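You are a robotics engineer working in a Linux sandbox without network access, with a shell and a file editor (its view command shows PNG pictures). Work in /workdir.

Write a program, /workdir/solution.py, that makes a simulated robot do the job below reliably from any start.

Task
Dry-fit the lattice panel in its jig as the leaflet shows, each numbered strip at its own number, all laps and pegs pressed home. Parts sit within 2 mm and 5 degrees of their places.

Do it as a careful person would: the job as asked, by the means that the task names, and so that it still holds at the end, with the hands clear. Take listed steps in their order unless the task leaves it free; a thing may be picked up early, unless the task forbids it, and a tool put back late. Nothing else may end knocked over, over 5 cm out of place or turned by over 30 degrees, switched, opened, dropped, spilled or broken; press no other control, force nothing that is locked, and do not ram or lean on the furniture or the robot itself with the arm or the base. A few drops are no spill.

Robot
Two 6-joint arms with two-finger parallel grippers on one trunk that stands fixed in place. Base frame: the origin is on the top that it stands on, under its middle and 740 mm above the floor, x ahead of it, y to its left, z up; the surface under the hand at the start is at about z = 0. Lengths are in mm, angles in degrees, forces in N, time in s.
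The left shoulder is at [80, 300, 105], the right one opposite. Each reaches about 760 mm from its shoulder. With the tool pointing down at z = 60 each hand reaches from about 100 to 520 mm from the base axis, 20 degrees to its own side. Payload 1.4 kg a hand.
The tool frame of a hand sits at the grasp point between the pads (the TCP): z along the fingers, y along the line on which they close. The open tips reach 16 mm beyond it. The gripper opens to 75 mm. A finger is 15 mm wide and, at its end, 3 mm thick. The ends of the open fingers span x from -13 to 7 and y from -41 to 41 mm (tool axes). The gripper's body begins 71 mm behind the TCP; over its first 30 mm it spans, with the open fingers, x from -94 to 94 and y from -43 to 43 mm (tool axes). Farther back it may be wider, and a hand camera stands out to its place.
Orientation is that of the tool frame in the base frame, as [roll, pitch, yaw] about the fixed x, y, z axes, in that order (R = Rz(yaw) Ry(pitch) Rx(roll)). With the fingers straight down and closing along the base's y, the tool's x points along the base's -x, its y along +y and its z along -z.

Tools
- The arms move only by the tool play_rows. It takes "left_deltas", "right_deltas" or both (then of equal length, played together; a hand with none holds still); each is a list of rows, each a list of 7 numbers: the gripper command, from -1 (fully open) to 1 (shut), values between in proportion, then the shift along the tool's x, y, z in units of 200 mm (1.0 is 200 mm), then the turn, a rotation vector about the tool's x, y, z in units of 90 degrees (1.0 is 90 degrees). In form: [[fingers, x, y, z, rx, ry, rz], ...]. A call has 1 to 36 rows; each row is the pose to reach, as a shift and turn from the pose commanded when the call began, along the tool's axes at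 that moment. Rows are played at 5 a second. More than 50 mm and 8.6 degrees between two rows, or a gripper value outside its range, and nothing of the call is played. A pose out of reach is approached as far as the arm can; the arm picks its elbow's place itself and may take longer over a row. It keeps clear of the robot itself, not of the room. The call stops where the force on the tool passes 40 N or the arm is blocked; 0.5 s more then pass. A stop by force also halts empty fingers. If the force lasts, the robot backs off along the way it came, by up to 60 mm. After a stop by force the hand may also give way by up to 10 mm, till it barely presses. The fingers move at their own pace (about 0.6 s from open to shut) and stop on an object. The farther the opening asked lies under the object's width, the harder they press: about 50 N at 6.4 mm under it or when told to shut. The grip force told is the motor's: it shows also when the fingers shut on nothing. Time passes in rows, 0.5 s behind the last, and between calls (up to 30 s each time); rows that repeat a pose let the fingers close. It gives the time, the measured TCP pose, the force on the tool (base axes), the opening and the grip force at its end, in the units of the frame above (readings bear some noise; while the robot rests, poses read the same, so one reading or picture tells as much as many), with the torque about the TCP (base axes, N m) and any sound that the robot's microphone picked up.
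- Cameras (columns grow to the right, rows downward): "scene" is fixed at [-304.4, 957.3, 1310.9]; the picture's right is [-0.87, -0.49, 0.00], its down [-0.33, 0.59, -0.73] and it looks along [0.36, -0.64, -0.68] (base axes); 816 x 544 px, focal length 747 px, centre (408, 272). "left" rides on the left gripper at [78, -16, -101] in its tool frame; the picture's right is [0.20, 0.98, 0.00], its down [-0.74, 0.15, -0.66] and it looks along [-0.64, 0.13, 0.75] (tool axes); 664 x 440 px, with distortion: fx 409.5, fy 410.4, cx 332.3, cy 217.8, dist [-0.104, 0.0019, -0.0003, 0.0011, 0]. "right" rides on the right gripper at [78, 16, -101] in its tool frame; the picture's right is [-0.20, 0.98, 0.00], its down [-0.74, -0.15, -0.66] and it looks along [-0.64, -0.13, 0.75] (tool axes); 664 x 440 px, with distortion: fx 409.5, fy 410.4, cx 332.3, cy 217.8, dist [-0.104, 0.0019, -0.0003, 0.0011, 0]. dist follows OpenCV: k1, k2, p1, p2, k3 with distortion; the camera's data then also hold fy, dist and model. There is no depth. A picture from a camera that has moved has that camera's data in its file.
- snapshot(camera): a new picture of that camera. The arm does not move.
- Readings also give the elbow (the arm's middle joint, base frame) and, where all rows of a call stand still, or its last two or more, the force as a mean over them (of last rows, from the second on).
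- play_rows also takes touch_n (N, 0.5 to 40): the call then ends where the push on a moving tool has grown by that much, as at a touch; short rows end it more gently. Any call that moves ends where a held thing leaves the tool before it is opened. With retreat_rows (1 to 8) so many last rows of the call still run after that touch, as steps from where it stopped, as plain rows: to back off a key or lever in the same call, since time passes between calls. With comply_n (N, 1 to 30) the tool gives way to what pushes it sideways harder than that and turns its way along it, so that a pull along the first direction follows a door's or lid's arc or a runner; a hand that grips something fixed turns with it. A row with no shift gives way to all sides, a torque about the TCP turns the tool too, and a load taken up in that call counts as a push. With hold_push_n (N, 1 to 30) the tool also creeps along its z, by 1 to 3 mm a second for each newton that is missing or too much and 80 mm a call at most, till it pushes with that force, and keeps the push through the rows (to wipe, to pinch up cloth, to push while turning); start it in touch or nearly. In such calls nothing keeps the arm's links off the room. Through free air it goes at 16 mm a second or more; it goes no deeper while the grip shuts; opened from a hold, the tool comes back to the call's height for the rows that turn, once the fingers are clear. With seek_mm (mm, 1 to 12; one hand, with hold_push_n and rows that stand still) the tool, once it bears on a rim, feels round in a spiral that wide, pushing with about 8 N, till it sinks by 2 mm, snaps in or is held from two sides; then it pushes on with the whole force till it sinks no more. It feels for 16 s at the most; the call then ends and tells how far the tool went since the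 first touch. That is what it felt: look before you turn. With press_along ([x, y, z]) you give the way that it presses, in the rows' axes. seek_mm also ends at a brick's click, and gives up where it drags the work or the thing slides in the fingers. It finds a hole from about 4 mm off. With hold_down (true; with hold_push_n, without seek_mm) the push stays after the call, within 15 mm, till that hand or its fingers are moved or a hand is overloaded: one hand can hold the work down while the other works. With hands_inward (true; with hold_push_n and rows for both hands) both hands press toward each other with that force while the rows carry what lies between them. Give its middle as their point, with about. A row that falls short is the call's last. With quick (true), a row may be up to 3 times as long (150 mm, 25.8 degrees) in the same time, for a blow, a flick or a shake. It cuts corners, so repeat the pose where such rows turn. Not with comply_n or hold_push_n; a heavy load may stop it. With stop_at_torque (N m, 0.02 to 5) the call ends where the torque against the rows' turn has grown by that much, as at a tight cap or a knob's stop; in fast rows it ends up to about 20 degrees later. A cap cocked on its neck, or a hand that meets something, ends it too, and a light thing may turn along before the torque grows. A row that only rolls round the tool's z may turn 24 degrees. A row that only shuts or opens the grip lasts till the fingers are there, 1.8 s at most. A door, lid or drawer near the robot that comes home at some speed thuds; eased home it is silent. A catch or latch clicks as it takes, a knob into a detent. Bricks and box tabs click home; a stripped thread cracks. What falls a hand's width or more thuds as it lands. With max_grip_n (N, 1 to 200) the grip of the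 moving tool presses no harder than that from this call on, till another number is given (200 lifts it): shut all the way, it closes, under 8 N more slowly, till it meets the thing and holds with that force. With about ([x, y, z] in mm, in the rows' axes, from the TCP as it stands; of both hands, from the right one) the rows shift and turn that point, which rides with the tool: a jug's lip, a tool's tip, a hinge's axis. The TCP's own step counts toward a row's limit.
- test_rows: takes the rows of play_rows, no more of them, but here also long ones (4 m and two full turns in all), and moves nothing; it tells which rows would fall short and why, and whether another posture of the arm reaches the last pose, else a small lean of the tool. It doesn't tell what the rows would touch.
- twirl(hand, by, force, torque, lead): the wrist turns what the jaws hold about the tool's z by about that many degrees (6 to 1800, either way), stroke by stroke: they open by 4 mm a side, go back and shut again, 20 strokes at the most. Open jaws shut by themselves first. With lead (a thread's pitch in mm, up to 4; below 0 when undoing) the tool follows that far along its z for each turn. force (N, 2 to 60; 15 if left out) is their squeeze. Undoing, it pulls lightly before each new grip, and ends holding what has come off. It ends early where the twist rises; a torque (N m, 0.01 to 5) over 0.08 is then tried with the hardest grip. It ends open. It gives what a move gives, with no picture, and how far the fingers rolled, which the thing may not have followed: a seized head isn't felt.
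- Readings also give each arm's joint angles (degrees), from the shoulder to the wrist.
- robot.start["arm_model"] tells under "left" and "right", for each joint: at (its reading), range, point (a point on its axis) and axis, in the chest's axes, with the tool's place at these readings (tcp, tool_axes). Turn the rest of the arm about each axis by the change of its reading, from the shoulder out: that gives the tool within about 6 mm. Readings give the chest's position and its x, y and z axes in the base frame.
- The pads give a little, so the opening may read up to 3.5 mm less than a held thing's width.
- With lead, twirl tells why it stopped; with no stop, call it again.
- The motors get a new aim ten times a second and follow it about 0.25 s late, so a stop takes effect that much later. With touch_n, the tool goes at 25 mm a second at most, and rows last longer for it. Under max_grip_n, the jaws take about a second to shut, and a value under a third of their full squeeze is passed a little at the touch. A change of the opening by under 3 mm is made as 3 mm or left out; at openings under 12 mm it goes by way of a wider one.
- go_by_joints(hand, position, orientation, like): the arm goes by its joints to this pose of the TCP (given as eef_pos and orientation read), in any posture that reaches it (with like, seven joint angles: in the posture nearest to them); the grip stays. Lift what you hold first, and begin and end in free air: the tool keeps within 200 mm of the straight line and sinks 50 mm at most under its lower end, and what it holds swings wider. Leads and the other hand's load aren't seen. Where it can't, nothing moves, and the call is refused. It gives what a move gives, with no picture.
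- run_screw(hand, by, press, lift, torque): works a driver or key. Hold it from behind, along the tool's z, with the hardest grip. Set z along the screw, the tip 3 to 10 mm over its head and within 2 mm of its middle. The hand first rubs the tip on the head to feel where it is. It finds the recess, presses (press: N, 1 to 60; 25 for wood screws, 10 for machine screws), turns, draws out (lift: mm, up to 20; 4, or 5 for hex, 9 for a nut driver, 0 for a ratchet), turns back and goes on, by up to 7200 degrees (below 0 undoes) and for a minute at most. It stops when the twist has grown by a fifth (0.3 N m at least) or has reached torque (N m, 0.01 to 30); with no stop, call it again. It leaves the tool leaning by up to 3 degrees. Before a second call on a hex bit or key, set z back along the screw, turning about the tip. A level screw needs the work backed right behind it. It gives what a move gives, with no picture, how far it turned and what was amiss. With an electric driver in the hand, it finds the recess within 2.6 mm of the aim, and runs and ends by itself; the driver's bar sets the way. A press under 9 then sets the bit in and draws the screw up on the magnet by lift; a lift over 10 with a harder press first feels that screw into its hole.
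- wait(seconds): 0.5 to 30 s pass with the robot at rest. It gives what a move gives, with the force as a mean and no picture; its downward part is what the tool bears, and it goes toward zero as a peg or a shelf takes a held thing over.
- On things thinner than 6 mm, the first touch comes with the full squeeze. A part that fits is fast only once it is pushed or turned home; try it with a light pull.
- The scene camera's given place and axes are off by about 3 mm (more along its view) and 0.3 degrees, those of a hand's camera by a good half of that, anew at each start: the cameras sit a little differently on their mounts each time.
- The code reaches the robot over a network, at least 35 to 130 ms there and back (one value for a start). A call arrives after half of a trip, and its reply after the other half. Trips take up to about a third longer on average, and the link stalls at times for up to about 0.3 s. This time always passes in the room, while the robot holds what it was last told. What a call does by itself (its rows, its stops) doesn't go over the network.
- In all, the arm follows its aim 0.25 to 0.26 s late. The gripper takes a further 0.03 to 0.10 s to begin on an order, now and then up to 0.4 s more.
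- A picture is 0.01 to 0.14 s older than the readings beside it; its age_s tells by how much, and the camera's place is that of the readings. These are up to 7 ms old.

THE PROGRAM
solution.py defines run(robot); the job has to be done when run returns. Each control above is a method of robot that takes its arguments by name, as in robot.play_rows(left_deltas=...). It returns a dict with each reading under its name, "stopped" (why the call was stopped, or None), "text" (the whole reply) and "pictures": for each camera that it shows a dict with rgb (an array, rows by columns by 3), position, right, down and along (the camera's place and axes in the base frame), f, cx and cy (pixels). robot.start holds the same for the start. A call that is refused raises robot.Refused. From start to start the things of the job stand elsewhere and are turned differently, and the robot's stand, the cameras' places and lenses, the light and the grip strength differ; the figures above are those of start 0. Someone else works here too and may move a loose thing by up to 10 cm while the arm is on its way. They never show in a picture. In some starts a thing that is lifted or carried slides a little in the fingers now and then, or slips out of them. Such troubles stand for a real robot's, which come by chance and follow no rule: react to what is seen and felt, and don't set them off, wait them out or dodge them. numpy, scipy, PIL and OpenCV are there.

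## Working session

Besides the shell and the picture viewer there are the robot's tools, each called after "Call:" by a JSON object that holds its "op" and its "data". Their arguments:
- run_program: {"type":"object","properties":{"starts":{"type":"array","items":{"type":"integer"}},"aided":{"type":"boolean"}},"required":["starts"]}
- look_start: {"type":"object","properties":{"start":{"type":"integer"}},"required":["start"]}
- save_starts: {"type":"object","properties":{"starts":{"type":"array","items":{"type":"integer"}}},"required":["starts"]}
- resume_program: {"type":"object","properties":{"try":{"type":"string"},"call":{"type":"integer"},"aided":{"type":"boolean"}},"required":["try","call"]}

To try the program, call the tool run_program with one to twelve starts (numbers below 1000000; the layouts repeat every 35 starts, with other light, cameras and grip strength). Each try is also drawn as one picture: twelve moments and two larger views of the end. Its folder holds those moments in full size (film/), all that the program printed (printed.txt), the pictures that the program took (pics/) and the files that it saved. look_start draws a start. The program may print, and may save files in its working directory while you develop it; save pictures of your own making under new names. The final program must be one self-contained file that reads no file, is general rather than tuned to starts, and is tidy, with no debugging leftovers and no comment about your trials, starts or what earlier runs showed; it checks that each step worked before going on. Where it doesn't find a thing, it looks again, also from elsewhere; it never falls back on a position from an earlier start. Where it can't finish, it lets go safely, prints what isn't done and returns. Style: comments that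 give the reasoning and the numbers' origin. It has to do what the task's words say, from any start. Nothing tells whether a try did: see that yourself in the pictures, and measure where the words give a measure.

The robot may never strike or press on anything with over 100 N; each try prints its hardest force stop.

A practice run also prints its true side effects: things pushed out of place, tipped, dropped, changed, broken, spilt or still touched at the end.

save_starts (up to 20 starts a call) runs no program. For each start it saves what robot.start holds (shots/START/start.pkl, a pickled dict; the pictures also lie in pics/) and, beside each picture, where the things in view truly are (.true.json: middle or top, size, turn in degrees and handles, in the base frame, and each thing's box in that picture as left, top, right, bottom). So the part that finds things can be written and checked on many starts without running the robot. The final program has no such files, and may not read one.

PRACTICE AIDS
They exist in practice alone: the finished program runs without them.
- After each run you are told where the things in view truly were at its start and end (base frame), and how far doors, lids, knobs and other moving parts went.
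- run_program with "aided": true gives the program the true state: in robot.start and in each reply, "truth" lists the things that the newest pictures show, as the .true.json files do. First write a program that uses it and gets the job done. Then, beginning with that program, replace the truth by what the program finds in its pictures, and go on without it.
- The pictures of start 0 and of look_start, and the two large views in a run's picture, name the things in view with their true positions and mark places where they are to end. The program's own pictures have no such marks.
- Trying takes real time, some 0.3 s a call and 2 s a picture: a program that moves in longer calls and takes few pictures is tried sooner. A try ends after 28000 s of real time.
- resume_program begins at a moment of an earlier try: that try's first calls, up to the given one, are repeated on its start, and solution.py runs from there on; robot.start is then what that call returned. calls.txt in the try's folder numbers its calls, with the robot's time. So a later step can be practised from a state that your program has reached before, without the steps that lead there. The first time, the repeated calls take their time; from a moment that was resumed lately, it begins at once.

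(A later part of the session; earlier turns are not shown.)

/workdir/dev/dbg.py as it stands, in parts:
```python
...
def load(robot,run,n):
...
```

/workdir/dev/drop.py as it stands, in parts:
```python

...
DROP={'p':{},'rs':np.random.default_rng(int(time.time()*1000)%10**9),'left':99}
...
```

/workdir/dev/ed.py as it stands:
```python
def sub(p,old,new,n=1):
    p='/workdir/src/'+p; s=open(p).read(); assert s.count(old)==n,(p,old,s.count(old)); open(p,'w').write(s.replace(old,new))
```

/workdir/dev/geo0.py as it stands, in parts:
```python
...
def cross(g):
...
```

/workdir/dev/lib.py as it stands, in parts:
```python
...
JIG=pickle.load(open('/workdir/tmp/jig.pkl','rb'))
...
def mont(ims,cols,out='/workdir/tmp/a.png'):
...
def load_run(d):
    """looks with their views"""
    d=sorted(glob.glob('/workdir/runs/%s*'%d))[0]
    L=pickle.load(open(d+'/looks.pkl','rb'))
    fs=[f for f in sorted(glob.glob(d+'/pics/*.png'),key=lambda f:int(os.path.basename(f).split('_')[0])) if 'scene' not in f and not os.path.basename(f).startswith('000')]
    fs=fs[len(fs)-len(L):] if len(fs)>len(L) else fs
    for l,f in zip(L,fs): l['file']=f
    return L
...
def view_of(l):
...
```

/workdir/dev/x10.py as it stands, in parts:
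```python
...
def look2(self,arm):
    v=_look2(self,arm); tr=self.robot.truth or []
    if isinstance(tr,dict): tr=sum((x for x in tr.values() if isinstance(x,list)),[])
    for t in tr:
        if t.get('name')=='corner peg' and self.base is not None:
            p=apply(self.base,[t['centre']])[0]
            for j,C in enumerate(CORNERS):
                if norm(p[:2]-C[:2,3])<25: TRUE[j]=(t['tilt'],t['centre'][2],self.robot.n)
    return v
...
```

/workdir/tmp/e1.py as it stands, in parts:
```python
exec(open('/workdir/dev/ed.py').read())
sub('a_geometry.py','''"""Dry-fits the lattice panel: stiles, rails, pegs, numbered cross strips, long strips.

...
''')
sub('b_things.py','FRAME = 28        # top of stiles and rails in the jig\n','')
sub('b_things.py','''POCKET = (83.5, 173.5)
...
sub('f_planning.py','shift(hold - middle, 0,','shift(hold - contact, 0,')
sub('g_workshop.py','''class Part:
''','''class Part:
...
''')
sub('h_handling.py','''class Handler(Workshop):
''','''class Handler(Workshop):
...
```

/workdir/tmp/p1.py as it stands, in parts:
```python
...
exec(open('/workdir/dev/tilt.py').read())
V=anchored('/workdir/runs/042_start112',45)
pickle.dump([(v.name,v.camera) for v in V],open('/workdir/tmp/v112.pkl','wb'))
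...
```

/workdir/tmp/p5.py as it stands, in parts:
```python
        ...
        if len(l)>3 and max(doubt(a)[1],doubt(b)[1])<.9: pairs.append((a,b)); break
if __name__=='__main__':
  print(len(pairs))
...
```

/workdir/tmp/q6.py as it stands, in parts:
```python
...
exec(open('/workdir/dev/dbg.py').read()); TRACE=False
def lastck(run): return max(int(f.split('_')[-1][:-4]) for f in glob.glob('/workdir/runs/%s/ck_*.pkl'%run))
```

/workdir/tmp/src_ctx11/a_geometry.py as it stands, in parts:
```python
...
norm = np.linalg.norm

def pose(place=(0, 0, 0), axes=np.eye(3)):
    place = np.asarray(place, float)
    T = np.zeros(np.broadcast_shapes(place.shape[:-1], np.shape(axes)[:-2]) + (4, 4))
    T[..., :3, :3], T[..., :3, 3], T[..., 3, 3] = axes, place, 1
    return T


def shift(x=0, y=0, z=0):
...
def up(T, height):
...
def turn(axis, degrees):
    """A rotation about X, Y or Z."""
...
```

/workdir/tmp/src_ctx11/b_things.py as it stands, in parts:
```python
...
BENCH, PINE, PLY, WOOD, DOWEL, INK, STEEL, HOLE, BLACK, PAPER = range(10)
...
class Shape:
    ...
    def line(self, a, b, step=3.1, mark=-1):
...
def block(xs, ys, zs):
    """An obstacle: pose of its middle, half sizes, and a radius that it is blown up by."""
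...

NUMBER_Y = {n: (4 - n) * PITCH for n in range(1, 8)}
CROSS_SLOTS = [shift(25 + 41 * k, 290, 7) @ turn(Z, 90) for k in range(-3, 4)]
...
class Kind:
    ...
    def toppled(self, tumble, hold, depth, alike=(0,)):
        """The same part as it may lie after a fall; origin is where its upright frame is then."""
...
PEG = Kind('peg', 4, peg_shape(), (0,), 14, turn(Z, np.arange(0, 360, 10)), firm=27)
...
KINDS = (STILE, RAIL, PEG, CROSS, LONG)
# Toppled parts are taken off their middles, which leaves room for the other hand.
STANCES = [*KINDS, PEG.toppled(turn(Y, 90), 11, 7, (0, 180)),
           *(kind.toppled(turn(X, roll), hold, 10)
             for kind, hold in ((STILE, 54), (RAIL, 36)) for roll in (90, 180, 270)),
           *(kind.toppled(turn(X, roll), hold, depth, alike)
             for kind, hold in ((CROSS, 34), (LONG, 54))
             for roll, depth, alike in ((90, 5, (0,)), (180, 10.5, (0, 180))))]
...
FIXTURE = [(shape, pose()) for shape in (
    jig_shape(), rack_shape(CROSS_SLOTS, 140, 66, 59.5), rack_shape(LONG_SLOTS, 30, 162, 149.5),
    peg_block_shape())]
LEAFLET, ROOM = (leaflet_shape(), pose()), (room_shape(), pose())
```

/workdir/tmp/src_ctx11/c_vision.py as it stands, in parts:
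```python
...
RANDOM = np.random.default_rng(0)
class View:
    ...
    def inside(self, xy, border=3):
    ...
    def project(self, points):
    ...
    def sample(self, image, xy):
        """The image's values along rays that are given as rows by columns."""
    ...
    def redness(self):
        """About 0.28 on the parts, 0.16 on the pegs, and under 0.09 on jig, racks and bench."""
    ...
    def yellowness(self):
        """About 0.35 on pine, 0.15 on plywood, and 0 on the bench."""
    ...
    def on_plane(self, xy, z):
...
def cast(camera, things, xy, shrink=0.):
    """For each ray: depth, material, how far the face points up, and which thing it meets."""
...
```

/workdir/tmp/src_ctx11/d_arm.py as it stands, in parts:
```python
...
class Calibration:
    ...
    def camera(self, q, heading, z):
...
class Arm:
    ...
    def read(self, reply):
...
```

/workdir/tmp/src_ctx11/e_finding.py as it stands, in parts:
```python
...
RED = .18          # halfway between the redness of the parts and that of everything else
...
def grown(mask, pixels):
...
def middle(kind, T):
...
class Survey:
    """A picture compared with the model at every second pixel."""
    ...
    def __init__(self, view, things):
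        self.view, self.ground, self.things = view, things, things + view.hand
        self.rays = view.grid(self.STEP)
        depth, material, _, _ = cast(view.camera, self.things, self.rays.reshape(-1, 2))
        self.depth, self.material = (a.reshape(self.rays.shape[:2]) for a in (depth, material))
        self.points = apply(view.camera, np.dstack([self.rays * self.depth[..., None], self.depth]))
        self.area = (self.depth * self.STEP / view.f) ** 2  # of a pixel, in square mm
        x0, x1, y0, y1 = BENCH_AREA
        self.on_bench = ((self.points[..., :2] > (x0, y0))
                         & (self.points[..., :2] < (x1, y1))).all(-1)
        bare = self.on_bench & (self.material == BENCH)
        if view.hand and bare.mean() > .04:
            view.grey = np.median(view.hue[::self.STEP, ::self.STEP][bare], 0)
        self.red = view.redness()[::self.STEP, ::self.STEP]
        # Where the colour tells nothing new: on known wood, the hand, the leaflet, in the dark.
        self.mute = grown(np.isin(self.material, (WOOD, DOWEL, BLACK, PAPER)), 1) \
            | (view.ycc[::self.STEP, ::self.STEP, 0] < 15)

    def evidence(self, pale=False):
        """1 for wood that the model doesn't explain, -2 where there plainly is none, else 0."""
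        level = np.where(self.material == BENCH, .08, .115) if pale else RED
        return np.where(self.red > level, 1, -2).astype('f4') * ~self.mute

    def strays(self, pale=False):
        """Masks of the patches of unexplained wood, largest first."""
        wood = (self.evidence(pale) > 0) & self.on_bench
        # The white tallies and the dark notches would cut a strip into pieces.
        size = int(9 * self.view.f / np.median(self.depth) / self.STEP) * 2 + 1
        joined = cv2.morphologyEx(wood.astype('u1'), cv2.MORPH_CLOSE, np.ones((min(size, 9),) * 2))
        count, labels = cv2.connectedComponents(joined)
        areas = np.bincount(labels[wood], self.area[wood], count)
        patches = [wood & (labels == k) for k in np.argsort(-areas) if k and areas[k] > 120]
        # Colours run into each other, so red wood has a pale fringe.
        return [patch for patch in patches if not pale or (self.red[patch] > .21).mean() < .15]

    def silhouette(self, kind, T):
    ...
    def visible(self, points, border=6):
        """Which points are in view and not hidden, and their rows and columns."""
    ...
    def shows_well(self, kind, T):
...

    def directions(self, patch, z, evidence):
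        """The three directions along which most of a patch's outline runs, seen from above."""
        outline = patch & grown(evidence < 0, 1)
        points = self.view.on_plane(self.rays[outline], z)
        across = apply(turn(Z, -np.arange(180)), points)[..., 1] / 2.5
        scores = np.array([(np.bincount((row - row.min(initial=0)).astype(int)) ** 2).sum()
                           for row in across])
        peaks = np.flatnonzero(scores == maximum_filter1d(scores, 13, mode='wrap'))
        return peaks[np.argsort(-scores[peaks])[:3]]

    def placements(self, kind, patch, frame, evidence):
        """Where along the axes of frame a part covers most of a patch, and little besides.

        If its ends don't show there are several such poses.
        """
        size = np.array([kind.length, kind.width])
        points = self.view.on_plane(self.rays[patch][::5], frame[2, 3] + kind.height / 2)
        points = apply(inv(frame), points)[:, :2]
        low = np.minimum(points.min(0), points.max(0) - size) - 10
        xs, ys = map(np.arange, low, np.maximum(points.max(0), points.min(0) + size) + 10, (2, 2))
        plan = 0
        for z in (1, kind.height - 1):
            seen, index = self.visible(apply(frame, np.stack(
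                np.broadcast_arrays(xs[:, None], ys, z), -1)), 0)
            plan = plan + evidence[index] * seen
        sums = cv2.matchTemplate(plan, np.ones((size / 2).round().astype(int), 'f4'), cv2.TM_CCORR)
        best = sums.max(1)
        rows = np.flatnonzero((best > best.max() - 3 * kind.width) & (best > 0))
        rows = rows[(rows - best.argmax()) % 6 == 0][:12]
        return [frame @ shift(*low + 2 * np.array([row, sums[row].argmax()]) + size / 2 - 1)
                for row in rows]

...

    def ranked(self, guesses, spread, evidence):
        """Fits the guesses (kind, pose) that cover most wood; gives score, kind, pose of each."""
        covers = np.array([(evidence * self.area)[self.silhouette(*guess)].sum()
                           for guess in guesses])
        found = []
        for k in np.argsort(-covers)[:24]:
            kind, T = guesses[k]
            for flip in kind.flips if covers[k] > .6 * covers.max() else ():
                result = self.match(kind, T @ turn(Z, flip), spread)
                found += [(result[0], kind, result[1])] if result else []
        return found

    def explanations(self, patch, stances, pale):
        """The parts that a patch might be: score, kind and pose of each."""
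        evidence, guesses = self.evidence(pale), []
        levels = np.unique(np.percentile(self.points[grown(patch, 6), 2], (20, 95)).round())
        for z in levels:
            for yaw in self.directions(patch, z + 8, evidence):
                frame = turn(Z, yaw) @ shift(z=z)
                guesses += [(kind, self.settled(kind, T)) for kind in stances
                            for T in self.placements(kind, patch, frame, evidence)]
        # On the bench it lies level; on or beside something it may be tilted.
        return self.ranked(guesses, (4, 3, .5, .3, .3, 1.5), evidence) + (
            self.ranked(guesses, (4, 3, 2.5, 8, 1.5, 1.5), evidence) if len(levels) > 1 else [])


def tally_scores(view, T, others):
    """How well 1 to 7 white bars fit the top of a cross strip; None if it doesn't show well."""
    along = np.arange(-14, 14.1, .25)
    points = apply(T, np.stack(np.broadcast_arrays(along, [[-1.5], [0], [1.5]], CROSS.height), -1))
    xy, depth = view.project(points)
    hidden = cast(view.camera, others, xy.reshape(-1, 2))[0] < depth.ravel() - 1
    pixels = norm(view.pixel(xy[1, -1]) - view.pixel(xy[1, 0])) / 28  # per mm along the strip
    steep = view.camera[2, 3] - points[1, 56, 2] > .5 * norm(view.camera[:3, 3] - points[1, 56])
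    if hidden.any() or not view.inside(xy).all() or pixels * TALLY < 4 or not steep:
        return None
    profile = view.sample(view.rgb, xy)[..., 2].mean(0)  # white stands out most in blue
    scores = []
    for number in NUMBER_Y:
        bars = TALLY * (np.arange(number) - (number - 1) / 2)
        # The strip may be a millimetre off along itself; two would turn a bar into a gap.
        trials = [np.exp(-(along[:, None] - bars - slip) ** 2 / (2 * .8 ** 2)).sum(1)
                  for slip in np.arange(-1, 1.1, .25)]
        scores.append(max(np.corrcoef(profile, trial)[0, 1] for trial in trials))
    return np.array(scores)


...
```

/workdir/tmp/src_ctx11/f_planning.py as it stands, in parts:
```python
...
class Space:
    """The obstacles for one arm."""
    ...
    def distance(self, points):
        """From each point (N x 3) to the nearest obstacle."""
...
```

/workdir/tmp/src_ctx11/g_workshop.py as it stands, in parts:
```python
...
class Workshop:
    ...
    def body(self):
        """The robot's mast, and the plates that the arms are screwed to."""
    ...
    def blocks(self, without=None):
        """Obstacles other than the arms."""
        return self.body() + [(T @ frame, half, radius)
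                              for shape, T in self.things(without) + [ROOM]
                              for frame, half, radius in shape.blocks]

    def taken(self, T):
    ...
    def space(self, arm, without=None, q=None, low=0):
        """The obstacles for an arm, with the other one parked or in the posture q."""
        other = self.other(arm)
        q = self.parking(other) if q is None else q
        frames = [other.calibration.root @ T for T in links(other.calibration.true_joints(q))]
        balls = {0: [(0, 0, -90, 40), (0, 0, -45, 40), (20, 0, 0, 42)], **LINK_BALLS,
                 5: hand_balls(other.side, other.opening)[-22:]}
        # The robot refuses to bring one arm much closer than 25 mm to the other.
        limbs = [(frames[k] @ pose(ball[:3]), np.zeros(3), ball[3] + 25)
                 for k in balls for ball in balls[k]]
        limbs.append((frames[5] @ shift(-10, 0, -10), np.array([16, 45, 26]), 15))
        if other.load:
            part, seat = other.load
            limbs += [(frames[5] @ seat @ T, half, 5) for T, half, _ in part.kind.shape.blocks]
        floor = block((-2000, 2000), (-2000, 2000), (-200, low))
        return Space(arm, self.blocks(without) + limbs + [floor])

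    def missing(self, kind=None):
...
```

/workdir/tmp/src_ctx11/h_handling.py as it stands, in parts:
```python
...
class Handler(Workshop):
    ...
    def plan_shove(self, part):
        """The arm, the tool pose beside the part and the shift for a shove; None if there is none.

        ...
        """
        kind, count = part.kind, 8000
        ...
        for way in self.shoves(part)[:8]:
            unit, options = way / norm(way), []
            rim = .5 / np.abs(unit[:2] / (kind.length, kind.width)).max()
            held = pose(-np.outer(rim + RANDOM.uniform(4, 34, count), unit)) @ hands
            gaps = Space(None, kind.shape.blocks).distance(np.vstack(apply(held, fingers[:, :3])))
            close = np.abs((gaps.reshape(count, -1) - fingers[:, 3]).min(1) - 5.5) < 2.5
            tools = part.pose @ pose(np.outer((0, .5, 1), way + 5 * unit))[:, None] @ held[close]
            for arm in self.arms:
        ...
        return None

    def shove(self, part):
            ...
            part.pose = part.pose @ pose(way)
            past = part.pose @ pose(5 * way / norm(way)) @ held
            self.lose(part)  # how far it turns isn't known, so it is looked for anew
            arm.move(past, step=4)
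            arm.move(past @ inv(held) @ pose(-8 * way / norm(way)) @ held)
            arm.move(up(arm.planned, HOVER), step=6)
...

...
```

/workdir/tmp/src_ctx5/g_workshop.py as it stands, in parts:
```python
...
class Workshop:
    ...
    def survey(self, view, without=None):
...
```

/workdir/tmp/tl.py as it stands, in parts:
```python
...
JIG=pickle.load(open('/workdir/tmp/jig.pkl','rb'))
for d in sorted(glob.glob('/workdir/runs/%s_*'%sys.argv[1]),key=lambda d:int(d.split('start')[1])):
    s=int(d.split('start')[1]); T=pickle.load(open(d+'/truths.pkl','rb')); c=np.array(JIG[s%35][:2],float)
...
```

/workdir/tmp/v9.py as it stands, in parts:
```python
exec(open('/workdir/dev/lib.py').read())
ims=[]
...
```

```bash
cd /workdir && cat > dev/pegset.py <<'E'
# dropped pegs of run 043: true poses and the looks after the drops
exec(open('/workdir/dev/lib.py').read())
def trace(*a): pass
def pegset(run='043'):
    out=[]
    for d in sorted(glob.glob('/workdir/runs/%s_*'%run),key=lambda d:int(d.split('start')[1])):
        s=int(d.split('start')[1]); c=np.r_[JIG[s%35][:2],0.]
        L=pickle.load(open(d+'/looks.pkl','rb'))
        fs=[f for f in sorted(glob.glob(d+'/pics/*.png'),key=lambda f:int(os.path.basename(f).split('_')[0])) if 'scene' not in f and not os.path.basename(f).startswith('000')]
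        for l,f in zip(L,fs[len(fs)-len(L):]): l['file']=f
        ck=max(int(f.split('ck_')[1][:-4]) for f in glob.glob(d+'/ck_*.pkl'))
        L=[l for l in L if l['n']>ck]; pegs=[]
        for l in L:
            for t in l['truth']:
                if t['name']=='corner peg':
                    p=np.array(t['centre'])-c
                    if all(norm(p-q[0])>4 for q in pegs): pegs.append((p,t))
        out.append((s,ck,L,pegs))
    return out
if __name__=='__main__' and len(sys.argv)>1 and sys.argv[1]=='show':
    ims=[]
    for s,ck,L,pegs in pegset():
        V=[view_of(l) for l in L]
        for p,t in pegs:
            print(s,ck,p,t['yaw'],t['tilt'],t['foot_top_z'])
            best=None
            for v in V:
                xy,dep=v.project(p+np.array([[0,0,0],[15,15,0],[-15,15,0],[15,-15,0],[-15,-15,0]]))
                e=v.camera[:3,3]-p; q=e[2]/norm(e)**2
                if v.inside(xy,5).all() and (cast(v.camera,v.hand,xy)[0]>dep).all() and (best is None or q>best[0]): best=q,v
            im=np.zeros((170,170,3),'u1')
            if best:
                v=best[1]; u,w=np.meshgrid((np.arange(170)-85)/2,(np.arange(170)-85)/2)
                im=v.sample(v.rgb,v.project(p+np.dstack([-w,-u,0*u]))[0]); im=(im[...,::-1]*220/np.percentile(im,99)).clip(0,255).astype('u1').copy()
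            cv2.putText(im,'%d: %d,%d,%d'%(s,*p),(2,12),0,.42,(255,255,255)); ims.append(im)
    mont(ims,8)
E
OMP_NUM_THREADS=1 python3 dev/pegset.py show
```

```text
1 289 [-28. 204.   4.] -42.0 90 [0.0, 9.0]
1 289 [  3. 405.  23.] -89.0 0 [5.0, 40.0]
1 289 [116. 385.   4.] 98.0 90 [-1.0, 9.0]
3 319 [-23. 381.   4.] -82.0 90 [-1.0, 9.0]
3 319 [ -9. 409.  20.] 49.0 90 [16.0, 24.0]
3 319 [ 29. 361.   4.] -89.0 90 [-1.0, 10.0]
3 319 [130. 418.  12.] 38.0 121 [-2.0, 25.0]
7 308 [-17. 370.  10.] -113.0 66 [-1.0, 22.0]
7 308 [ 80. 227.  16.] 176.0 90 [11.0, 21.0]
7 308 [ 42. 403.  20.] -93.0 90 [15.0, 25.0]
7 308 [-102.  207.    4.] -107.0 90 [-2.0, 10.0]
8 315 [-40. 389.  20.] 89.0 90 [16.0, 24.0]
8 315 [ 74. 242.  16.] 2.0 90 [10.0, 22.0]
8 315 [ 82. 363.   4.] -79.0 90 [-2.0, 10.0]
8 315 [ 86. 253.  20.] -109.0 73 [10.0, 31.0]
10 314 [ -9. 371.   4.] -84.0 90 [-1.0, 9.0]
10 314 [ 32. 324.  16.] -180.0 90 [11.0, 21.0]
10 314 [ 47. 217.   4.] -79.0 90 [-1.0, 10.0]
10 314 [ 92. 405.  23.] -89.0 0 [5.0, 40.0]
15 283 [-16. 466.   4.] -116.0 90 [-1.0, 10.0]
15 283 [ 50. 305.  16.] 179.0 90 [11.0, 21.0]
15 283 [ 35. 291.  16.] 176.0 90 [12.0, 21.0]
15 283 [ 99. 377.  12.] -124.0 56 [-1.0, 26.0]
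19 348 [ 65. 207.   9.] -121.0 70 [-1.0, 19.0]
19 348 [ 73. 207.   9.] -153.0 70 [-2.0, 20.0]
19 348 [-155.   87.    4.] 146.0 90 [-2.0, 10.0]
19 348 [ 68. 165.  32.] -27.0 90 [27.0, 37.0]
24 327 [-42. 405.  23.] -80.0 0 [5.0, 40.0]
24 327 [ 97. 211.   4.] 53.0 90 [-1.0, 9.0]
24 327 [ 47. 405.  23.] -87.0 0 [5.0, 40.0]
```

View /workdir/tmp/a.png

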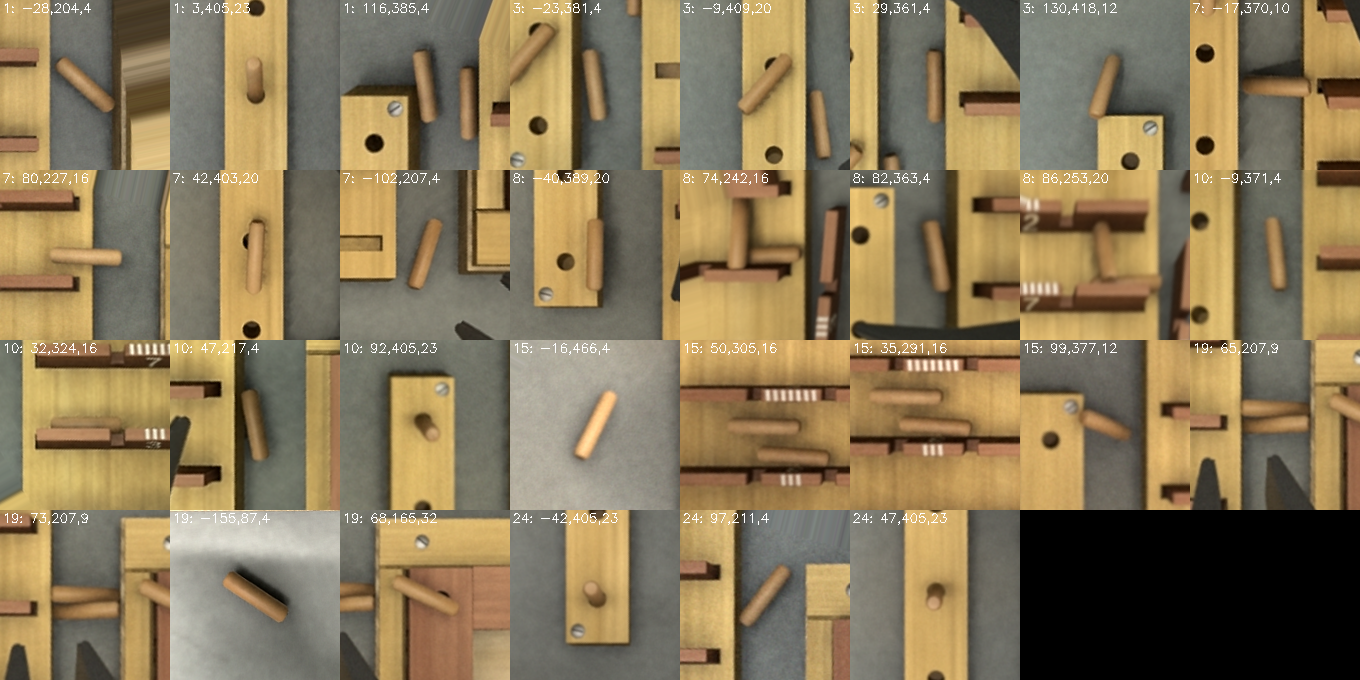

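```bash
cd /workdir
cat > tmp/p2.py <<'E'
import sys; sys.argv=sys.argv[:1]
exec(open('/workdir/dev/pegset.py').read())
D={k:[] for k in ('peg',BENCH,PINE,PLY,WOOD,'woodside')}
for s,ck,L,pegs in pegset():
    for l in L:
        v=view_of(l); things=FIXTURE+[LEAFLET]+[(STANCES[k].shape,T) for k,T,f in l['parts'] if T is not None]
        sv=Survey(v,things); yel=v.yellowness()[::2,::2]; lum=v.ycc[::2,::2,0]
        facing=cast(v.camera,sv.things,sv.rays.reshape(-1,2))[2].reshape(lum.shape)
        near=np.zeros(lum.shape,bool)
        for p,t in pegs:
            xy,d=v.project(p[None]); r=norm(sv.rays-xy[0],axis=2)*d[0]; near|=r<24
            m=(r<2.8)&~grown(sv.depth<d[0]-4,1)
            if d[0]<420 and l['anchored']: D['peg'].append(np.c_[sv.red[m],yel[m],lum[m]])
        for k in (BENCH,PINE,PLY,WOOD,'woodside'):
            m=(sv.material==(WOOD if k=='woodside' else k))
            if k in (WOOD,'woodside'): m&=(facing>.5)==(k==WOOD)
            m=~grown(~m,1)&~near&sv.on_bench&(sv.depth<450)&(lum>15)
            D[k].append(np.c_[sv.red[m],yel[m],lum[m]][::3])
ims=[]
for k in D:
    a=np.vstack(D[k]); print(k,len(a),'r',np.percentile(a[:,0],[1,5,50,95,99]),'y',np.percentile(a[:,1],[1,5,50,95,99]),'y-r',np.percentile(a[:,1]-a[:,0],[1,5,50,95,99]))
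    H=np.histogram2d(a[:,1],a[:,0],[np.arange(-.15,.85,.005),np.arange(-.15,.55,.005)])[0]; H=np.log1p(H/len(a)*2e4)
    im=cv2.resize(cv2.applyColorMap((H/H.max()*255).astype('u1'),cv2.COLORMAP_INFERNO),None,fx=2,fy=2,interpolation=0)
    for x in (0,.1,.2,.3): cv2.line(im,(int((x+.15)*400),0),(int((x+.15)*400),400),(0,120,0))
    for y in (0,.2,.4,.6): cv2.line(im,(0,int((y+.15)*400)),(400,int((y+.15)*400)),(0,120,0))
    cv2.putText(im,str(k),(3,14),0,.5,(255,255,255)); ims.append(im)
mont(ims,3)
E
OMP_NUM_THREADS=1 python3 tmp/p2.py
```

```text
peg 1399 r [0.11 0.12 0.14 0.17 0.19] y [0.16 0.17 0.23 0.4  0.49] y-r [0.01 0.03 0.08 0.24 0.34]
0 752533 r [-0.03 -0.02  0.    0.03  0.06] y [-0.06 -0.02 -0.    0.03  0.06] y-r [-0.11 -0.05  0.    0.03  0.06]
1 254050 r [0.02 0.03 0.05 0.07 0.09] y [0.19 0.29 0.34 0.4  0.53] y-r [0.09 0.23 0.3  0.36 0.49]
2 55332 r [0.02 0.04 0.07 0.08 0.1 ] y [0.12 0.13 0.15 0.21 0.3 ] y-r [0.04 0.05 0.09 0.14 0.23]
3 76829 r [0.13 0.24 0.27 0.3  0.31] y [0.02 0.08 0.11 0.14 0.15] y-r [-0.22 -0.2  -0.16 -0.11 -0.09]
woodside 21127 r [0.08 0.2  0.29 0.33 0.37] y [0.04 0.13 0.26 0.47 0.62] y-r [-0.22 -0.14 -0.03  0.2   0.36]
```

View /workdir/tmp/a.png

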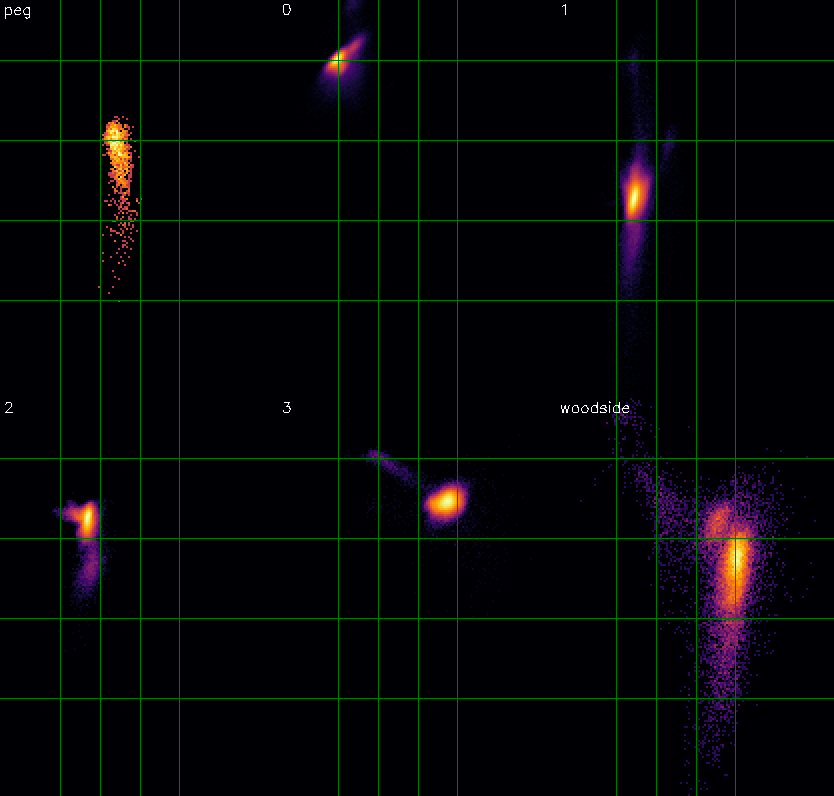

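```bash
cd /workdir && python3 - <<'E'
exec(open('/workdir/dev/ed.py').read())
sub('e_finding.py','''        self.red = view.redness()[::self.STEP, ::self.STEP]
        # Where the colour tells nothing new: on known wood, the hand, the leaflet, in the dark.
        self.mute = grown(np.isin(self.material, (WOOD, DOWEL, BLACK, PAPER)), 1) \\
            | (view.ycc[::self.STEP, ::self.STEP, 0] < 15)

    def evidence(self, pale=False):
        """1 for wood that the model doesn't explain, -2 where there plainly is none, else 0."""
        level = np.where(self.material == BENCH, .08, .115) if pale else RED
        return np.where(self.red > level, 1, -2).astype('f4') * ~self.mute

    def strays(self, pale=False):
        """Masks of the patches of unexplained wood, largest first."""
        wood = (self.evidence(pale) > 0) & self.on_bench
        # The white tallies and the dark notches would cut a strip into pieces.
        size = int(9 * self.view.f / np.median(self.depth) / self.STEP) * 2 + 1
        joined = cv2.morphologyEx(wood.astype('u1'), cv2.MORPH_CLOSE, np.ones((min(size, 9),) * 2))
        count, labels = cv2.connectedComponents(joined)
        areas = np.bincount(labels[wood], self.area[wood], count)
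        patches = [wood & (labels == k) for k in np.argsort(-areas) if k and areas[k] > 120]
        # Colours run into each other, so red wood has a pale fringe.
        return [patch for patch in patches if not pale or (self.red[patch] > .21).mean() < .15]
''','''        self.red, yellow, light = (a[::self.STEP, ::self.STEP] for a in (
            view.redness(), view.yellowness(), view.ycc[..., 0]))
        # Where the colour tells nothing new: on known pegs, the hand, the leaflet, in the dark.
        blind = grown(np.isin(self.material, (DOWEL, BLACK, PAPER)), 1) | (light < 15)
        self.mute = blind | grown(self.material == WOOD, 1)
        # 1 for red wood that the model doesn't explain, -2 where there plainly is none, else 0.
        self.evidence = np.where(self.red > RED, 1, -2).astype('f4') * ~self.mute
        # The same for pegs, from 1 to -1. Their hue lies between that of pine and of red wood.
        margin = np.min([self.red - .1, .21 - self.red, yellow - .12], 0)
        self.pale = (margin / .025).clip(-1, 1) * ~blind

    def strays(self, pale=False):
        """Masks of the patches of unexplained wood, red or pale, largest first."""
        wood = (((self.pale if pale else self.evidence) > 0) & self.on_bench).astype('u1')
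        if pale:  # where red wood meets pine, the colours run into a thin pale line
            wood = joined = cv2.morphologyEx(wood, cv2.MORPH_OPEN, np.ones((3, 3)))
        else:     # the white tallies and the dark notches would cut a strip into pieces
            size = int(9 * self.view.f / np.median(self.depth) / self.STEP) * 2 + 1
            joined = cv2.morphologyEx(wood, cv2.MORPH_CLOSE, np.ones((min(size, 9),) * 2))
        count, labels = cv2.connectedComponents(joined)
        labels *= wood
        areas = np.bincount(labels.ravel(), self.area.ravel(), count)
        return [labels == k for k in np.argsort(-areas) if k and areas[k] > (50 if pale else 120)]
''')
sub('e_finding.py','''    def directions(self, patch, z, evidence):''','''    def directions(self, patch, z):''')
sub('e_finding.py','''patch & grown(evidence < 0, 1)''','''patch & grown(self.evidence < 0, 1)''')
sub('e_finding.py','''def placements(self, kind, patch, frame, evidence):''','''def placements(self, kind, patch, frame):''')
sub('e_finding.py','''plan + evidence[index] * seen''','''plan + self.evidence[index] * seen''')
sub('e_finding.py','''def ranked(self, guesses, spread, evidence):''','''def ranked(self, guesses, spread):''')
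sub('e_finding.py','''np.array([(evidence * self.area)''','''np.array([(self.evidence * self.area)''')
sub('e_finding.py','''    def explanations(self, patch, stances, pale):
        """The parts that a patch might be: score, kind and pose of each."""
        evidence, guesses = self.evidence(pale), []
''','''    def explanations(self, patch, stances):
        """The parts that a red patch might be: score, kind and pose of each."""
        guesses = []
''')
sub('e_finding.py','''self.directions(patch, z + 8, evidence)''','''self.directions(patch, z + 8)''')
sub('e_finding.py','''self.placements(kind, patch, frame, evidence)]''','''self.placements(kind, patch, frame)]''')
sub('e_finding.py','''        return self.ranked(guesses, (4, 3, .5, .3, .3, 1.5), evidence) + (
            self.ranked(guesses, (4, 3, 2.5, 8, 1.5, 1.5), evidence) if len(levels) > 1 else [])
''','''        return self.ranked(guesses, (4, 3, .5, .3, .3, 1.5)) + (
            self.ranked(guesses, (4, 3, 2.5, 8, 1.5, 1.5)) if len(levels) > 1 else [])

    def outlined(self, middles, axes):
        """For pegs that lie so: how well the pale colour fills their outlines and ends there."""
        sights = unit(self.view.camera[:3, 3] - middles)
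        sides = unit(np.cross(axes, sights))
        ways = np.stack([np.cross(sights, sides), sides], 1)
        along = np.r_[-13:14:5.2, [14.5] * 3]  # one side and one end, then their mirror images
        angles = np.radians([90] * 6 + [35, 0, -35])
        score = 0
        for sign, (radius, weight) in itertools.product((-1, 1), ((1, .1), (2.9, .2), (5.1, -.2))):
            outward = radius * np.c_[np.cos(angles), np.sin(angles)] @ ways
            seen, index = self.visible(
                middles[:, None] + sign * (along[:, None] * axes[:, None] + outward), 0)
            score += weight * (self.pale[index] * seen).mean(1)
        return score


def find_peg(surveys, middles):
    """How a dropped peg lies near one of some points: a score of up to 1, its kind and its pose.

    It rolls until something stops it, and may end up leaning, so it is sought in any direction.
    """
    ground = Space(None, blocks_of(surveys[-1].ground) + [floor_at(0)])
    along = np.linspace(-14, 14, 7)[:, None]
    axes = unit(RANDOM.normal(0, (1, 1, .5), middles.shape))
    for scale in (0, 2.5, 2, 1.5, 1, .5, .3):
        count = 25 if scale else 1
        middles, axes = (RANDOM.normal(a.repeat(count, 0), spread)
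                         for a, spread in ((middles, scale), (axes, scale / 14)))
        axes = unit(axes)
        points = (middles[:, None] + along * axes[:, None]).reshape(-1, 3)
        gaps, lower = (ground.distance(points - (0, 0, sunk)).reshape(len(axes), -1) - 4 + sunk
                       for sunk in (0, 3))
        # It can't be inside anything, and something has to bear it: both halves, unless it stands.
        borne = np.sort([lower[:, :4].min(1), lower[:, 3:].min(1)], 0).clip(0, 4)
        fits = np.array([survey.outlined(middles, axes) for survey in surveys])
        scores = fits.sum(0) - .012 * (gaps.min(1).clip(max=0) ** 2 + borne[0] ** 2
                                       + borne[1] ** 2 * (1 - axes[:, 2] ** 2) / 2)
        best = np.argsort(-scores)[:120]
        middles, axes, fit = middles[best], axes[best], fits[-1, best[0]]
    x, y, z = unit((axes * (axes @ axes[0])[:, None])[:30].mean(0))
    T = pose(middles[:30].mean(0))
    if abs(z) > .9:
        return fit, PEG, T @ shift(z=-PEG.height / 2)
    yaw, pitch = np.degrees([np.arctan2(y, x), -np.arcsin(z)])
    return fit, LYING_PEG, T @ turn(Z, yaw) @ turn(Y, pitch) @ shift(z=-LYING_PEG.height / 2)
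''')
sub('a_geometry.py','''def pose(place''','''def unit(vectors):
    return vectors / norm(vectors, axis=-1, keepdims=True)


def pose(place''')
sub('b_things.py','''NUMBER_Y = {''','''def blocks_of(things):
    """The obstacles that some things make; a thing is a pair of a shape and its pose."""
    return [(T @ frame, half, radius)
            for shape, T in things for frame, half, radius in shape.blocks]


def floor_at(z):
    return block((-2000, 2000), (-2000, 2000), (-200, z))


NUMBER_Y = {''')
sub('b_things.py','''STANCES = [*KINDS, PEG.toppled(turn(Y, 90), 11, 7, (0, 180)),
''','''LYING_PEG = PEG.toppled(turn(Y, 90), 11, 7, (0, 180))
STANCES = [*KINDS, LYING_PEG,
''')
sub('g_workshop.py','''        return self.body() + [(T @ frame, half, radius)
                              for shape, T in self.things(without) + [ROOM]
                              for frame, half, radius in shape.blocks]
''','''        return self.body() + blocks_of(self.things(without) + [ROOM])
''')
sub('g_workshop.py','''        floor = block((-2000, 2000), (-2000, 2000), (-200, low))
        return Space(arm, self.blocks(without) + limbs + [floor])
''','''        return Space(arm, self.blocks(without) + limbs + [floor_at(low)])
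''')
sub('h_handling.py','''            unit, options = way / norm(way), []
            rim = .5 / np.abs(unit[:2] / (kind.length, kind.width)).max()
            held = pose(-np.outer(rim + RANDOM.uniform(4, 34, count), unit)) @ hands
''','''            ahead, options = unit(way), []
            rim = .5 / np.abs(ahead[:2] / (kind.length, kind.width)).max()
            held = pose(-np.outer(rim + RANDOM.uniform(4, 34, count), ahead)) @ hands
''')
sub('h_handling.py','''way + 5 * unit))''','''way + 5 * ahead))''')
sub('h_handling.py','''pose(5 * way / norm(way))''','''pose(5 * unit(way))''')
sub('h_handling.py','''pose(-8 * way / norm(way))''','''pose(-8 * unit(way))''')
E
grep -n "unit" src/*.py | grep -v "unit(" | head
cat > tmp/p3.py <<'E'
import sys; sel=sys.argv[1:]; sys.argv=sys.argv[:1]
exec(open('/workdir/dev/pegset.py').read())
R=[]
for s,ck,L,pegs in pegset():
    if sel and str(s) not in sel: continue
    if s==1: pegs.append((np.array([108,363,4.]),dict(tilt=90)))
    res={i:[] for i in range(-1,len(pegs))}
    for l in L:
        v=view_of(l); things=FIXTURE+[LEAFLET]+[(STANCES[k].shape,T) for k,T,f in l['parts'] if T is not None]
        sv=Survey(v,things)
        for patch in sv.strays(True):
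            t0=time.time()
            rays=RANDOM.choice(sv.rays[patch],8000)
            fit,kind,T=find_peg([sv],v.on_plane(rays,RANDOM.uniform(3,sv.points[patch][:,2].max()+20,(8000,1))))
            m=middle(kind,T)[:3,3]; d=[norm(m-p) for p,t in pegs]; i=int(np.argmin(d))
            tilt=0 if kind is PEG else 90-abs(np.degrees(np.arcsin(T[2,0]))); tt=pegs[i][1]['tilt']; tt=min(tt,180-tt)
            well=sv.shows_well(kind,T)
            res[i if d[i]<30 else -1].append('%s%.2f/%.0f/%.0f'%('' if well else '~',fit,d[i],abs(tilt-tt)))
            R.append((fit,well,d[i],abs(tilt-tt),time.time()-t0))
    for i in res: print(s,pegs[i][0] if i>=0 else 'false',' '.join(res[i]))
R=np.array(R); print('time',R[:,4].mean())
for th in (.4,.5,.6,.7,.8):
    m=(R[:,0]>th)&(R[:,1]>0); print(th,m.sum(),np.percentile(R[m,2],[50,80,90,97]),np.percentile(R[m,3],[50,80,90,97]))
E
OMP_NUM_THREADS=1 python3 tmp/p3.py
```

```text
src/d_arm.py:144:        self.z = np.zeros(len(self.USUAL))  # the unknowns, in units of their spread
src/d_arm.py:368:        units = [torques(frames, T[:3, 3], T[:3, axis]) for axis in (X, Y, Z)]
src/d_arm.py:369:        units.append(torques(frames, T[:3, 3] + 1000 * T[:3, X], T[:3, Y]) - units[Y])
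src/d_arm.py:375:        trials = path + self.bearing(end) + shares * loads @ np.array(units) / self.STIFFNESS
1 false 
1 [-28. 204.   4.] 0.96/0/1 0.96/1/1 0.97/2/6 0.96/1/1 0.90/13/57 0.98/2/1 0.94/1/0
1 [  3. 405.  23.] 0.92/9/39 0.98/12/0 ~0.88/11/0 ~0.97/15/81
1 [116. 385.   4.] 0.97/1/4 0.94/24/55 0.94/1/5 0.88/1/5 0.88/15/90
1 [108. 363.   4.] 0.96/1/1 1.00/16/19 0.99/1/3 0.91/16/8 0.80/20/45 0.93/4/4 ~0.83/21/22
3 false 0.70/53/1 0.79/48/63 0.91/56/90 0.85/117/21 0.71/106/60 0.79/141/54 0.79/144/37 0.86/122/4 0.78/105/57
3 [-23. 381.   4.] 0.99/1/3 0.93/1/1 0.96/1/2 0.90/1/1 0.93/14/55 ~0.60/4/12
3 [ -9. 409.  20.] 0.94/0/0 0.97/0/3 0.95/1/3 0.93/20/46
3 [ 29. 361.   4.] 0.98/12/52 0.93/8/32 1.00/12/63 0.82/26/40 0.87/26/47
3 [130. 418.  12.] 0.99/1/2 0.97/1/1
7 false 0.82/122/90 ~0.84/122/54 0.91/41/15 ~0.71/57/45
7 [-17. 370.  10.] 0.92/9/66 0.99/0/2 0.95/22/66 ~0.96/19/66 0.91/21/66 0.87/2/1
7 [ 80. 227.  16.] ~0.78/1/1 0.89/1/6 0.91/1/14 0.81/1/14 0.83/4/10 0.83/8/37 ~0.83/4/5
7 [ 42. 403.  20.] 0.91/2/9 0.91/1/3 0.95/4/4 0.83/21/32
7 [-102.  207.    4.] 1.00/1/2 1.00/1/2 1.00/1/0 1.00/1/1 1.00/1/6
8 false 0.80/57/58 0.74/86/90 0.68/59/62 0.76/44/60 0.73/59/61 0.87/57/62
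8 [-40. 389.  20.] 0.95/1/3 0.97/2/2 0.87/3/6
8 [ 74. 242.  16.] 0.92/19/40 0.95/19/40 0.94/21/42 0.91/21/90 0.92/19/53
8 [ 82. 363.   4.] 0.98/1/5 1.00/0/2 0.83/12/34 ~0.84/25/36
8 [ 86. 253.  20.] 0.91/10/27 0.90/11/73 0.89/11/38 0.95/17/73 0.91/10/73
10 false ~0.83/227/1
10 [ -9. 371.   4.] 1.00/1/6 1.00/1/5 0.96/1/8 1.00/1/6
10 [ 32. 324.  16.] 0.91/1/1 0.94/2/6 0.85/20/90
10 [ 47. 217.   4.] 0.96/19/90 0.89/13/50 0.99/19/90 0.99/1/2
10 [ 92. 405.  23.] 0.93/11/0 0.93/10/0 0.93/11/0 1.00/11/0 ~0.92/16/61
15 false 
15 [-16. 466.   4.] ~0.84/19/90 0.75/1/5 0.88/15/90
15 [ 50. 305.  16.] 0.76/12/14 0.80/2/2 0.80/2/6 0.85/1/1 0.83/5/20
15 [ 35. 291.  16.] 0.83/21/41 0.86/14/60 0.80/5/63 0.88/22/90 ~0.90/19/64
15 [ 99. 377.  12.] 0.98/1/2 1.00/0/1 0.97/1/1 0.95/2/14 0.98/29/56
19 false 
19 [ 65. 207.   9.] 0.81/15/70 0.74/16/70 0.87/8/26
19 [ 73. 207.   9.] 0.93/13/30
19 [-155.   87.    4.] ~0.96/1/3 0.95/2/5 0.99/1/2 1.00/1/2 0.93/11/60 ~1.00/1/3
19 [ 68. 165.  32.] 0.94/1/5 0.90/18/90 0.96/1/8
24 false 1.00/100/89 0.91/99/0 1.00/100/85 ~0.91/105/57 ~0.95/33/66
24 [-42. 405.  23.] 0.95/11/0 0.97/11/0 0.93/11/0 0.92/10/81 0.92/10/73 ~0.88/18/82 ~0.93/29/52
24 [ 97. 211.   4.] 0.98/1/7 0.99/1/3 0.96/14/57 0.95/1/2 0.99/1/4 0.86/2/2
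24 [ 47. 405.  23.] 0.99/11/0 0.98/11/0 0.99/11/0 0.94/8/76
time 0.3409370751607986
0.4 148 [ 10.05  20.65  56.   112.63] [ 8.32 60.6  73.77 90.  ]
0.5 148 [ 10.05  20.65  56.   112.63] [ 8.32 60.6  73.77 90.  ]
0.6 148 [ 10.05  20.65  56.   112.63] [ 8.32 60.6  73.77 90.  ]
0.7 146 [  9.66  20.35  51.89 113.26] [ 8.32 60.47 74.28 90.  ]
0.8 133 [  8.15  18.6   21.99 100.37] [ 6.39 59.04 75.06 90.  ]
```

```bash
cd /workdir && python3 - <<'E'
exec(open('/workdir/dev/ed.py').read())
s=open('src/e_finding.py').read()
a=s.index('    def outlined(self'); b=s.index('def tally_scores')
s=s[:a]+'''    def outlined(self, middles, axes):
        """For pegs that lie so: how well the pale colour fills their outlines and ends there."""
        sights = unit(self.view.camera[:3, 3] - middles)
        sides = unit(np.cross(axes, sights))
        along, angles = np.r_[-12:13:6, [14.5] * 2], np.radians([90] * 5 + [25, -25])
        outward = np.c_[np.cos(angles), np.sin(angles)] @ np.stack([np.cross(sights, sides),
                                                                    sides], 1)
        score = 0
        for half, radius in itertools.product((-1, 1), (1.5, 3.3, 4.8)):
            seen, index = self.visible(
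                middles[:, None] + half * (along[:, None] * axes[:, None] + radius * outward), 0)
            score += (self.pale[index] * seen).mean(1) * (.15 if radius < 4 else -.2)
        return score


def find_peg(surveys, middles):
    """How a dropped peg lies near one of some points: kind, pose, and each survey's score up to 1.

    It rolls until something stops it, and may end up leaning, so it is sought in any direction.
    """
    ground = Space(None, blocks_of(surveys[-1].ground) + [floor_at(0)])
    axes = RANDOM.normal(0, (1, 1, .5), middles.shape)
    for scale in (0, 3, 2.5, 2, 1.5, 1, .5, .3):
        count = 25 if scale else 1
        middles = RANDOM.normal(middles.repeat(count, 0), scale)
        axes = unit(RANDOM.normal(axes.repeat(count, 0), scale / 12))
        points = np.vstack(middles + np.linspace(-14, 14, 7)[:, None, None] * axes)
        gaps, below = (ground.distance(points - (0, 0, sunk)).reshape(7, -1) + sunk - 4
                       for sunk in (0, 3))
        # It can't be inside anything, and something has to bear it: both halves, unless it stands.
        borne, other = np.sort([below[:4].min(0), below[3:].min(0)], 0).clip(0, 4) ** 2
        odd = gaps.min(0).clip(max=0) ** 2 + borne + other * (1 - axes[:, 2] ** 2) / 2
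        scores = np.array([survey.outlined(middles, axes) for survey in surveys])
        best = np.argsort(odd / 50 - scores.sum(0))[:120]
        middles, axes, scores = middles[best], axes[best], scores[:, best[0]]
    x, y, z = unit(axes[:30].T @ axes[:30] @ axes[0])
    T = pose(middles[:30].mean(0))
    if abs(z) > .9:
        return PEG, up(T, -PEG.height / 2), scores
    yaw, pitch = np.degrees([np.arctan2(y, x), -np.arcsin(z)])
    return LYING_PEG, T @ turn(Z, yaw) @ turn(Y, pitch) @ shift(z=-LYING_PEG.height / 2), scores


'''+s[b:]
open('src/e_finding.py','w').write(s)
E
cat > tmp/p3.py <<'E'
import sys; sel=sys.argv[1:]; sys.argv=sys.argv[:1]
exec(open('/workdir/dev/pegset.py').read())
R=[]
for s,ck,L,pegs in pegset():
    if sel and str(s) not in sel: continue
    if s==1: pegs.append((np.array([108,363,4.]),dict(tilt=90)))
    res={i:[] for i in range(-1,len(pegs))}; G=[]
    for l in L:
        v=view_of(l); things=FIXTURE+[LEAFLET]+[(STANCES[k].shape,T) for k,T,f in l['parts'] if T is not None]
        sv=Survey(v,things); P=sv.strays(True)
        if P: G=G[-2:]+[sv]
        for patch in P:
            t0=time.time()
            rays=RANDOM.choice(sv.rays[patch],10000)
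            kind,T,sc=find_peg(G,v.on_plane(rays,RANDOM.uniform(3,sv.points[patch][:,2].max()+20,(10000,1))))
            m=middle(kind,T)[:3,3]; d=[norm(m-p) for p,t in pegs]; i=int(np.argmin(d))
            tilt=0 if kind is PEG else 90-abs(np.degrees(np.arcsin(T[2,0]))); tt=pegs[i][1]['tilt']; tt=min(tt,180-tt)
            si=unit(np.array([g.view.camera[:3,3] for g in G])-m); other=sc[si@si[-1]<.94].max(initial=0)
            fit=min(sc[-1],other)
            if fit>.3: res[i if d[i]<30 else -1].append('%.2f/%.0f/%.0f'%(fit,d[i],abs(tilt-tt))+('' if d[i]<30 else str(m.round())))
            R.append((fit,1,d[i],abs(tilt-tt),time.time()-t0))
    for i in res: print(s,pegs[i][0] if i>=0 else 'false',' '.join(res[i]))
R=np.array(R); print('time',R[:,4].mean())
for th in (.4,.5,.6,.7,.8):
    m=(R[:,0]>th)&(R[:,1]>0); print(th,m.sum(),np.percentile(R[m,2],[50,80,90,97]),np.percentile(R[m,3],[50,80,90,97]))
E
OMP_NUM_THREADS=1 python3 tmp/p3.py
```

```text
1 false 
1 [-28. 204.   4.] 0.91/1/4 0.88/1/3 0.92/1/1 0.67/1/0 0.95/0/2 0.86/1/1
1 [  3. 405.  23.] 0.58/10/0
1 [116. 385.   4.] 0.72/0/1 0.85/1/2 0.82/1/5
1 [108. 363.   4.] 0.89/1/1 0.89/1/1 0.63/1/2
3 false 0.49/57/0[-15. 326.  15.] 0.63/119/1[-15. 251.  16.] 0.46/117/1[-14. 253.  15.] 0.53/120/1[-16. 250.  14.] 0.47/120/0[-16. 250.  13.] 0.49/121/0[-17. 249.  15.] 0.60/121/0[-16. 250.  15.]
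3 [-23. 381.   4.] 0.92/1/2 0.91/1/1 0.78/1/1 0.42/1/3
3 [ -9. 409.  20.] 0.79/0/1 0.88/1/1
3 [ 29. 361.   4.] 0.75/1/0 0.88/1/0
3 [130. 418.  12.] 0.88/1/2
7 false 0.35/121/1[147. 328.  15.] 0.32/69/0[146. 248.  16.]
7 [-17. 370.  10.] 0.65/1/1 0.85/1/3 0.63/1/3
7 [ 80. 227.  16.] 0.71/1/0 0.81/1/3 0.66/1/2 0.68/5/56 0.70/7/55 0.73/1/1
7 [ 42. 403.  20.] 0.74/1/0 0.77/1/0 0.40/0/1
7 [-102.  207.    4.] 0.92/1/0 0.91/1/0
8 false 0.37/53/0[ 22. 251.  15.] 0.41/50/0[ 25. 250.  14.] 0.35/50/0[ 25. 250.  14.] 0.54/50/0[ 25. 250.  14.]
8 [-40. 389.  20.] 0.86/1/0
8 [ 74. 242.  16.] 0.45/1/3
8 [ 82. 363.   4.] 0.93/1/3 0.49/1/5
8 [ 86. 253.  20.] 0.70/1/5 0.70/2/2 0.70/1/2 0.58/2/4 0.71/1/5
10 false 
10 [ -9. 371.   4.] 0.91/1/1 0.86/1/1 0.88/1/1
10 [ 32. 324.  16.] 0.42/1/0 0.70/1/0 0.59/1/1
10 [ 47. 217.   4.] 0.43/1/3 0.87/20/90 0.79/0/0
10 [ 92. 405.  23.] 0.52/11/0 0.59/11/0 0.61/10/0
15 false 
15 [-16. 466.   4.] 0.40/1/6 0.64/1/0
15 [ 50. 305.  16.] 0.62/1/1 0.62/1/0 0.67/1/2 0.67/0/1
15 [ 35. 291.  16.] 0.52/1/0 0.61/0/1 0.67/1/1 0.31/1/1
15 [ 99. 377.  12.] 0.90/0/1 0.91/0/1 0.79/0/3 0.72/5/24
19 false 
19 [ 65. 207.   9.] 0.64/1/2
19 [ 73. 207.   9.] 0.34/13/28
19 [-155.   87.    4.] 0.83/1/2 0.92/1/1 0.75/1/1 0.83/1/0
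19 [ 68. 165.  32.] 0.80/1/5
24 false 0.49/98/0[141. 377.  17.] 0.67/105/61[144. 369.  10.]
24 [-42. 405.  23.] 0.52/10/0 0.42/10/0 0.50/10/0 0.49/10/0 0.57/8/36
24 [ 97. 211.   4.] 0.76/1/6 0.85/1/4 0.84/0/2 0.78/1/2
24 [ 47. 405.  23.] 0.51/10/0 0.68/10/0 0.49/10/0
time 0.6320542863437107
0.4 98 [  1.     9.77  49.6  120.2 ] [ 1.    2.66  4.65 55.13]
0.5 83 [  0.94   4.7   10.34 112.29] [ 1.02  2.66  4.67 55.53]
0.6 70 [ 0.87  1.25  4.6  19.03] [ 1.25  2.73  4.74 55.87]
0.7 49 [0.82 1.08 1.29 6.06] [ 1.28  2.97  4.64 41.39]
0.8 32 [0.81 1.06 1.23 2.69] [ 1.3   2.64  4.22 10.65]
```

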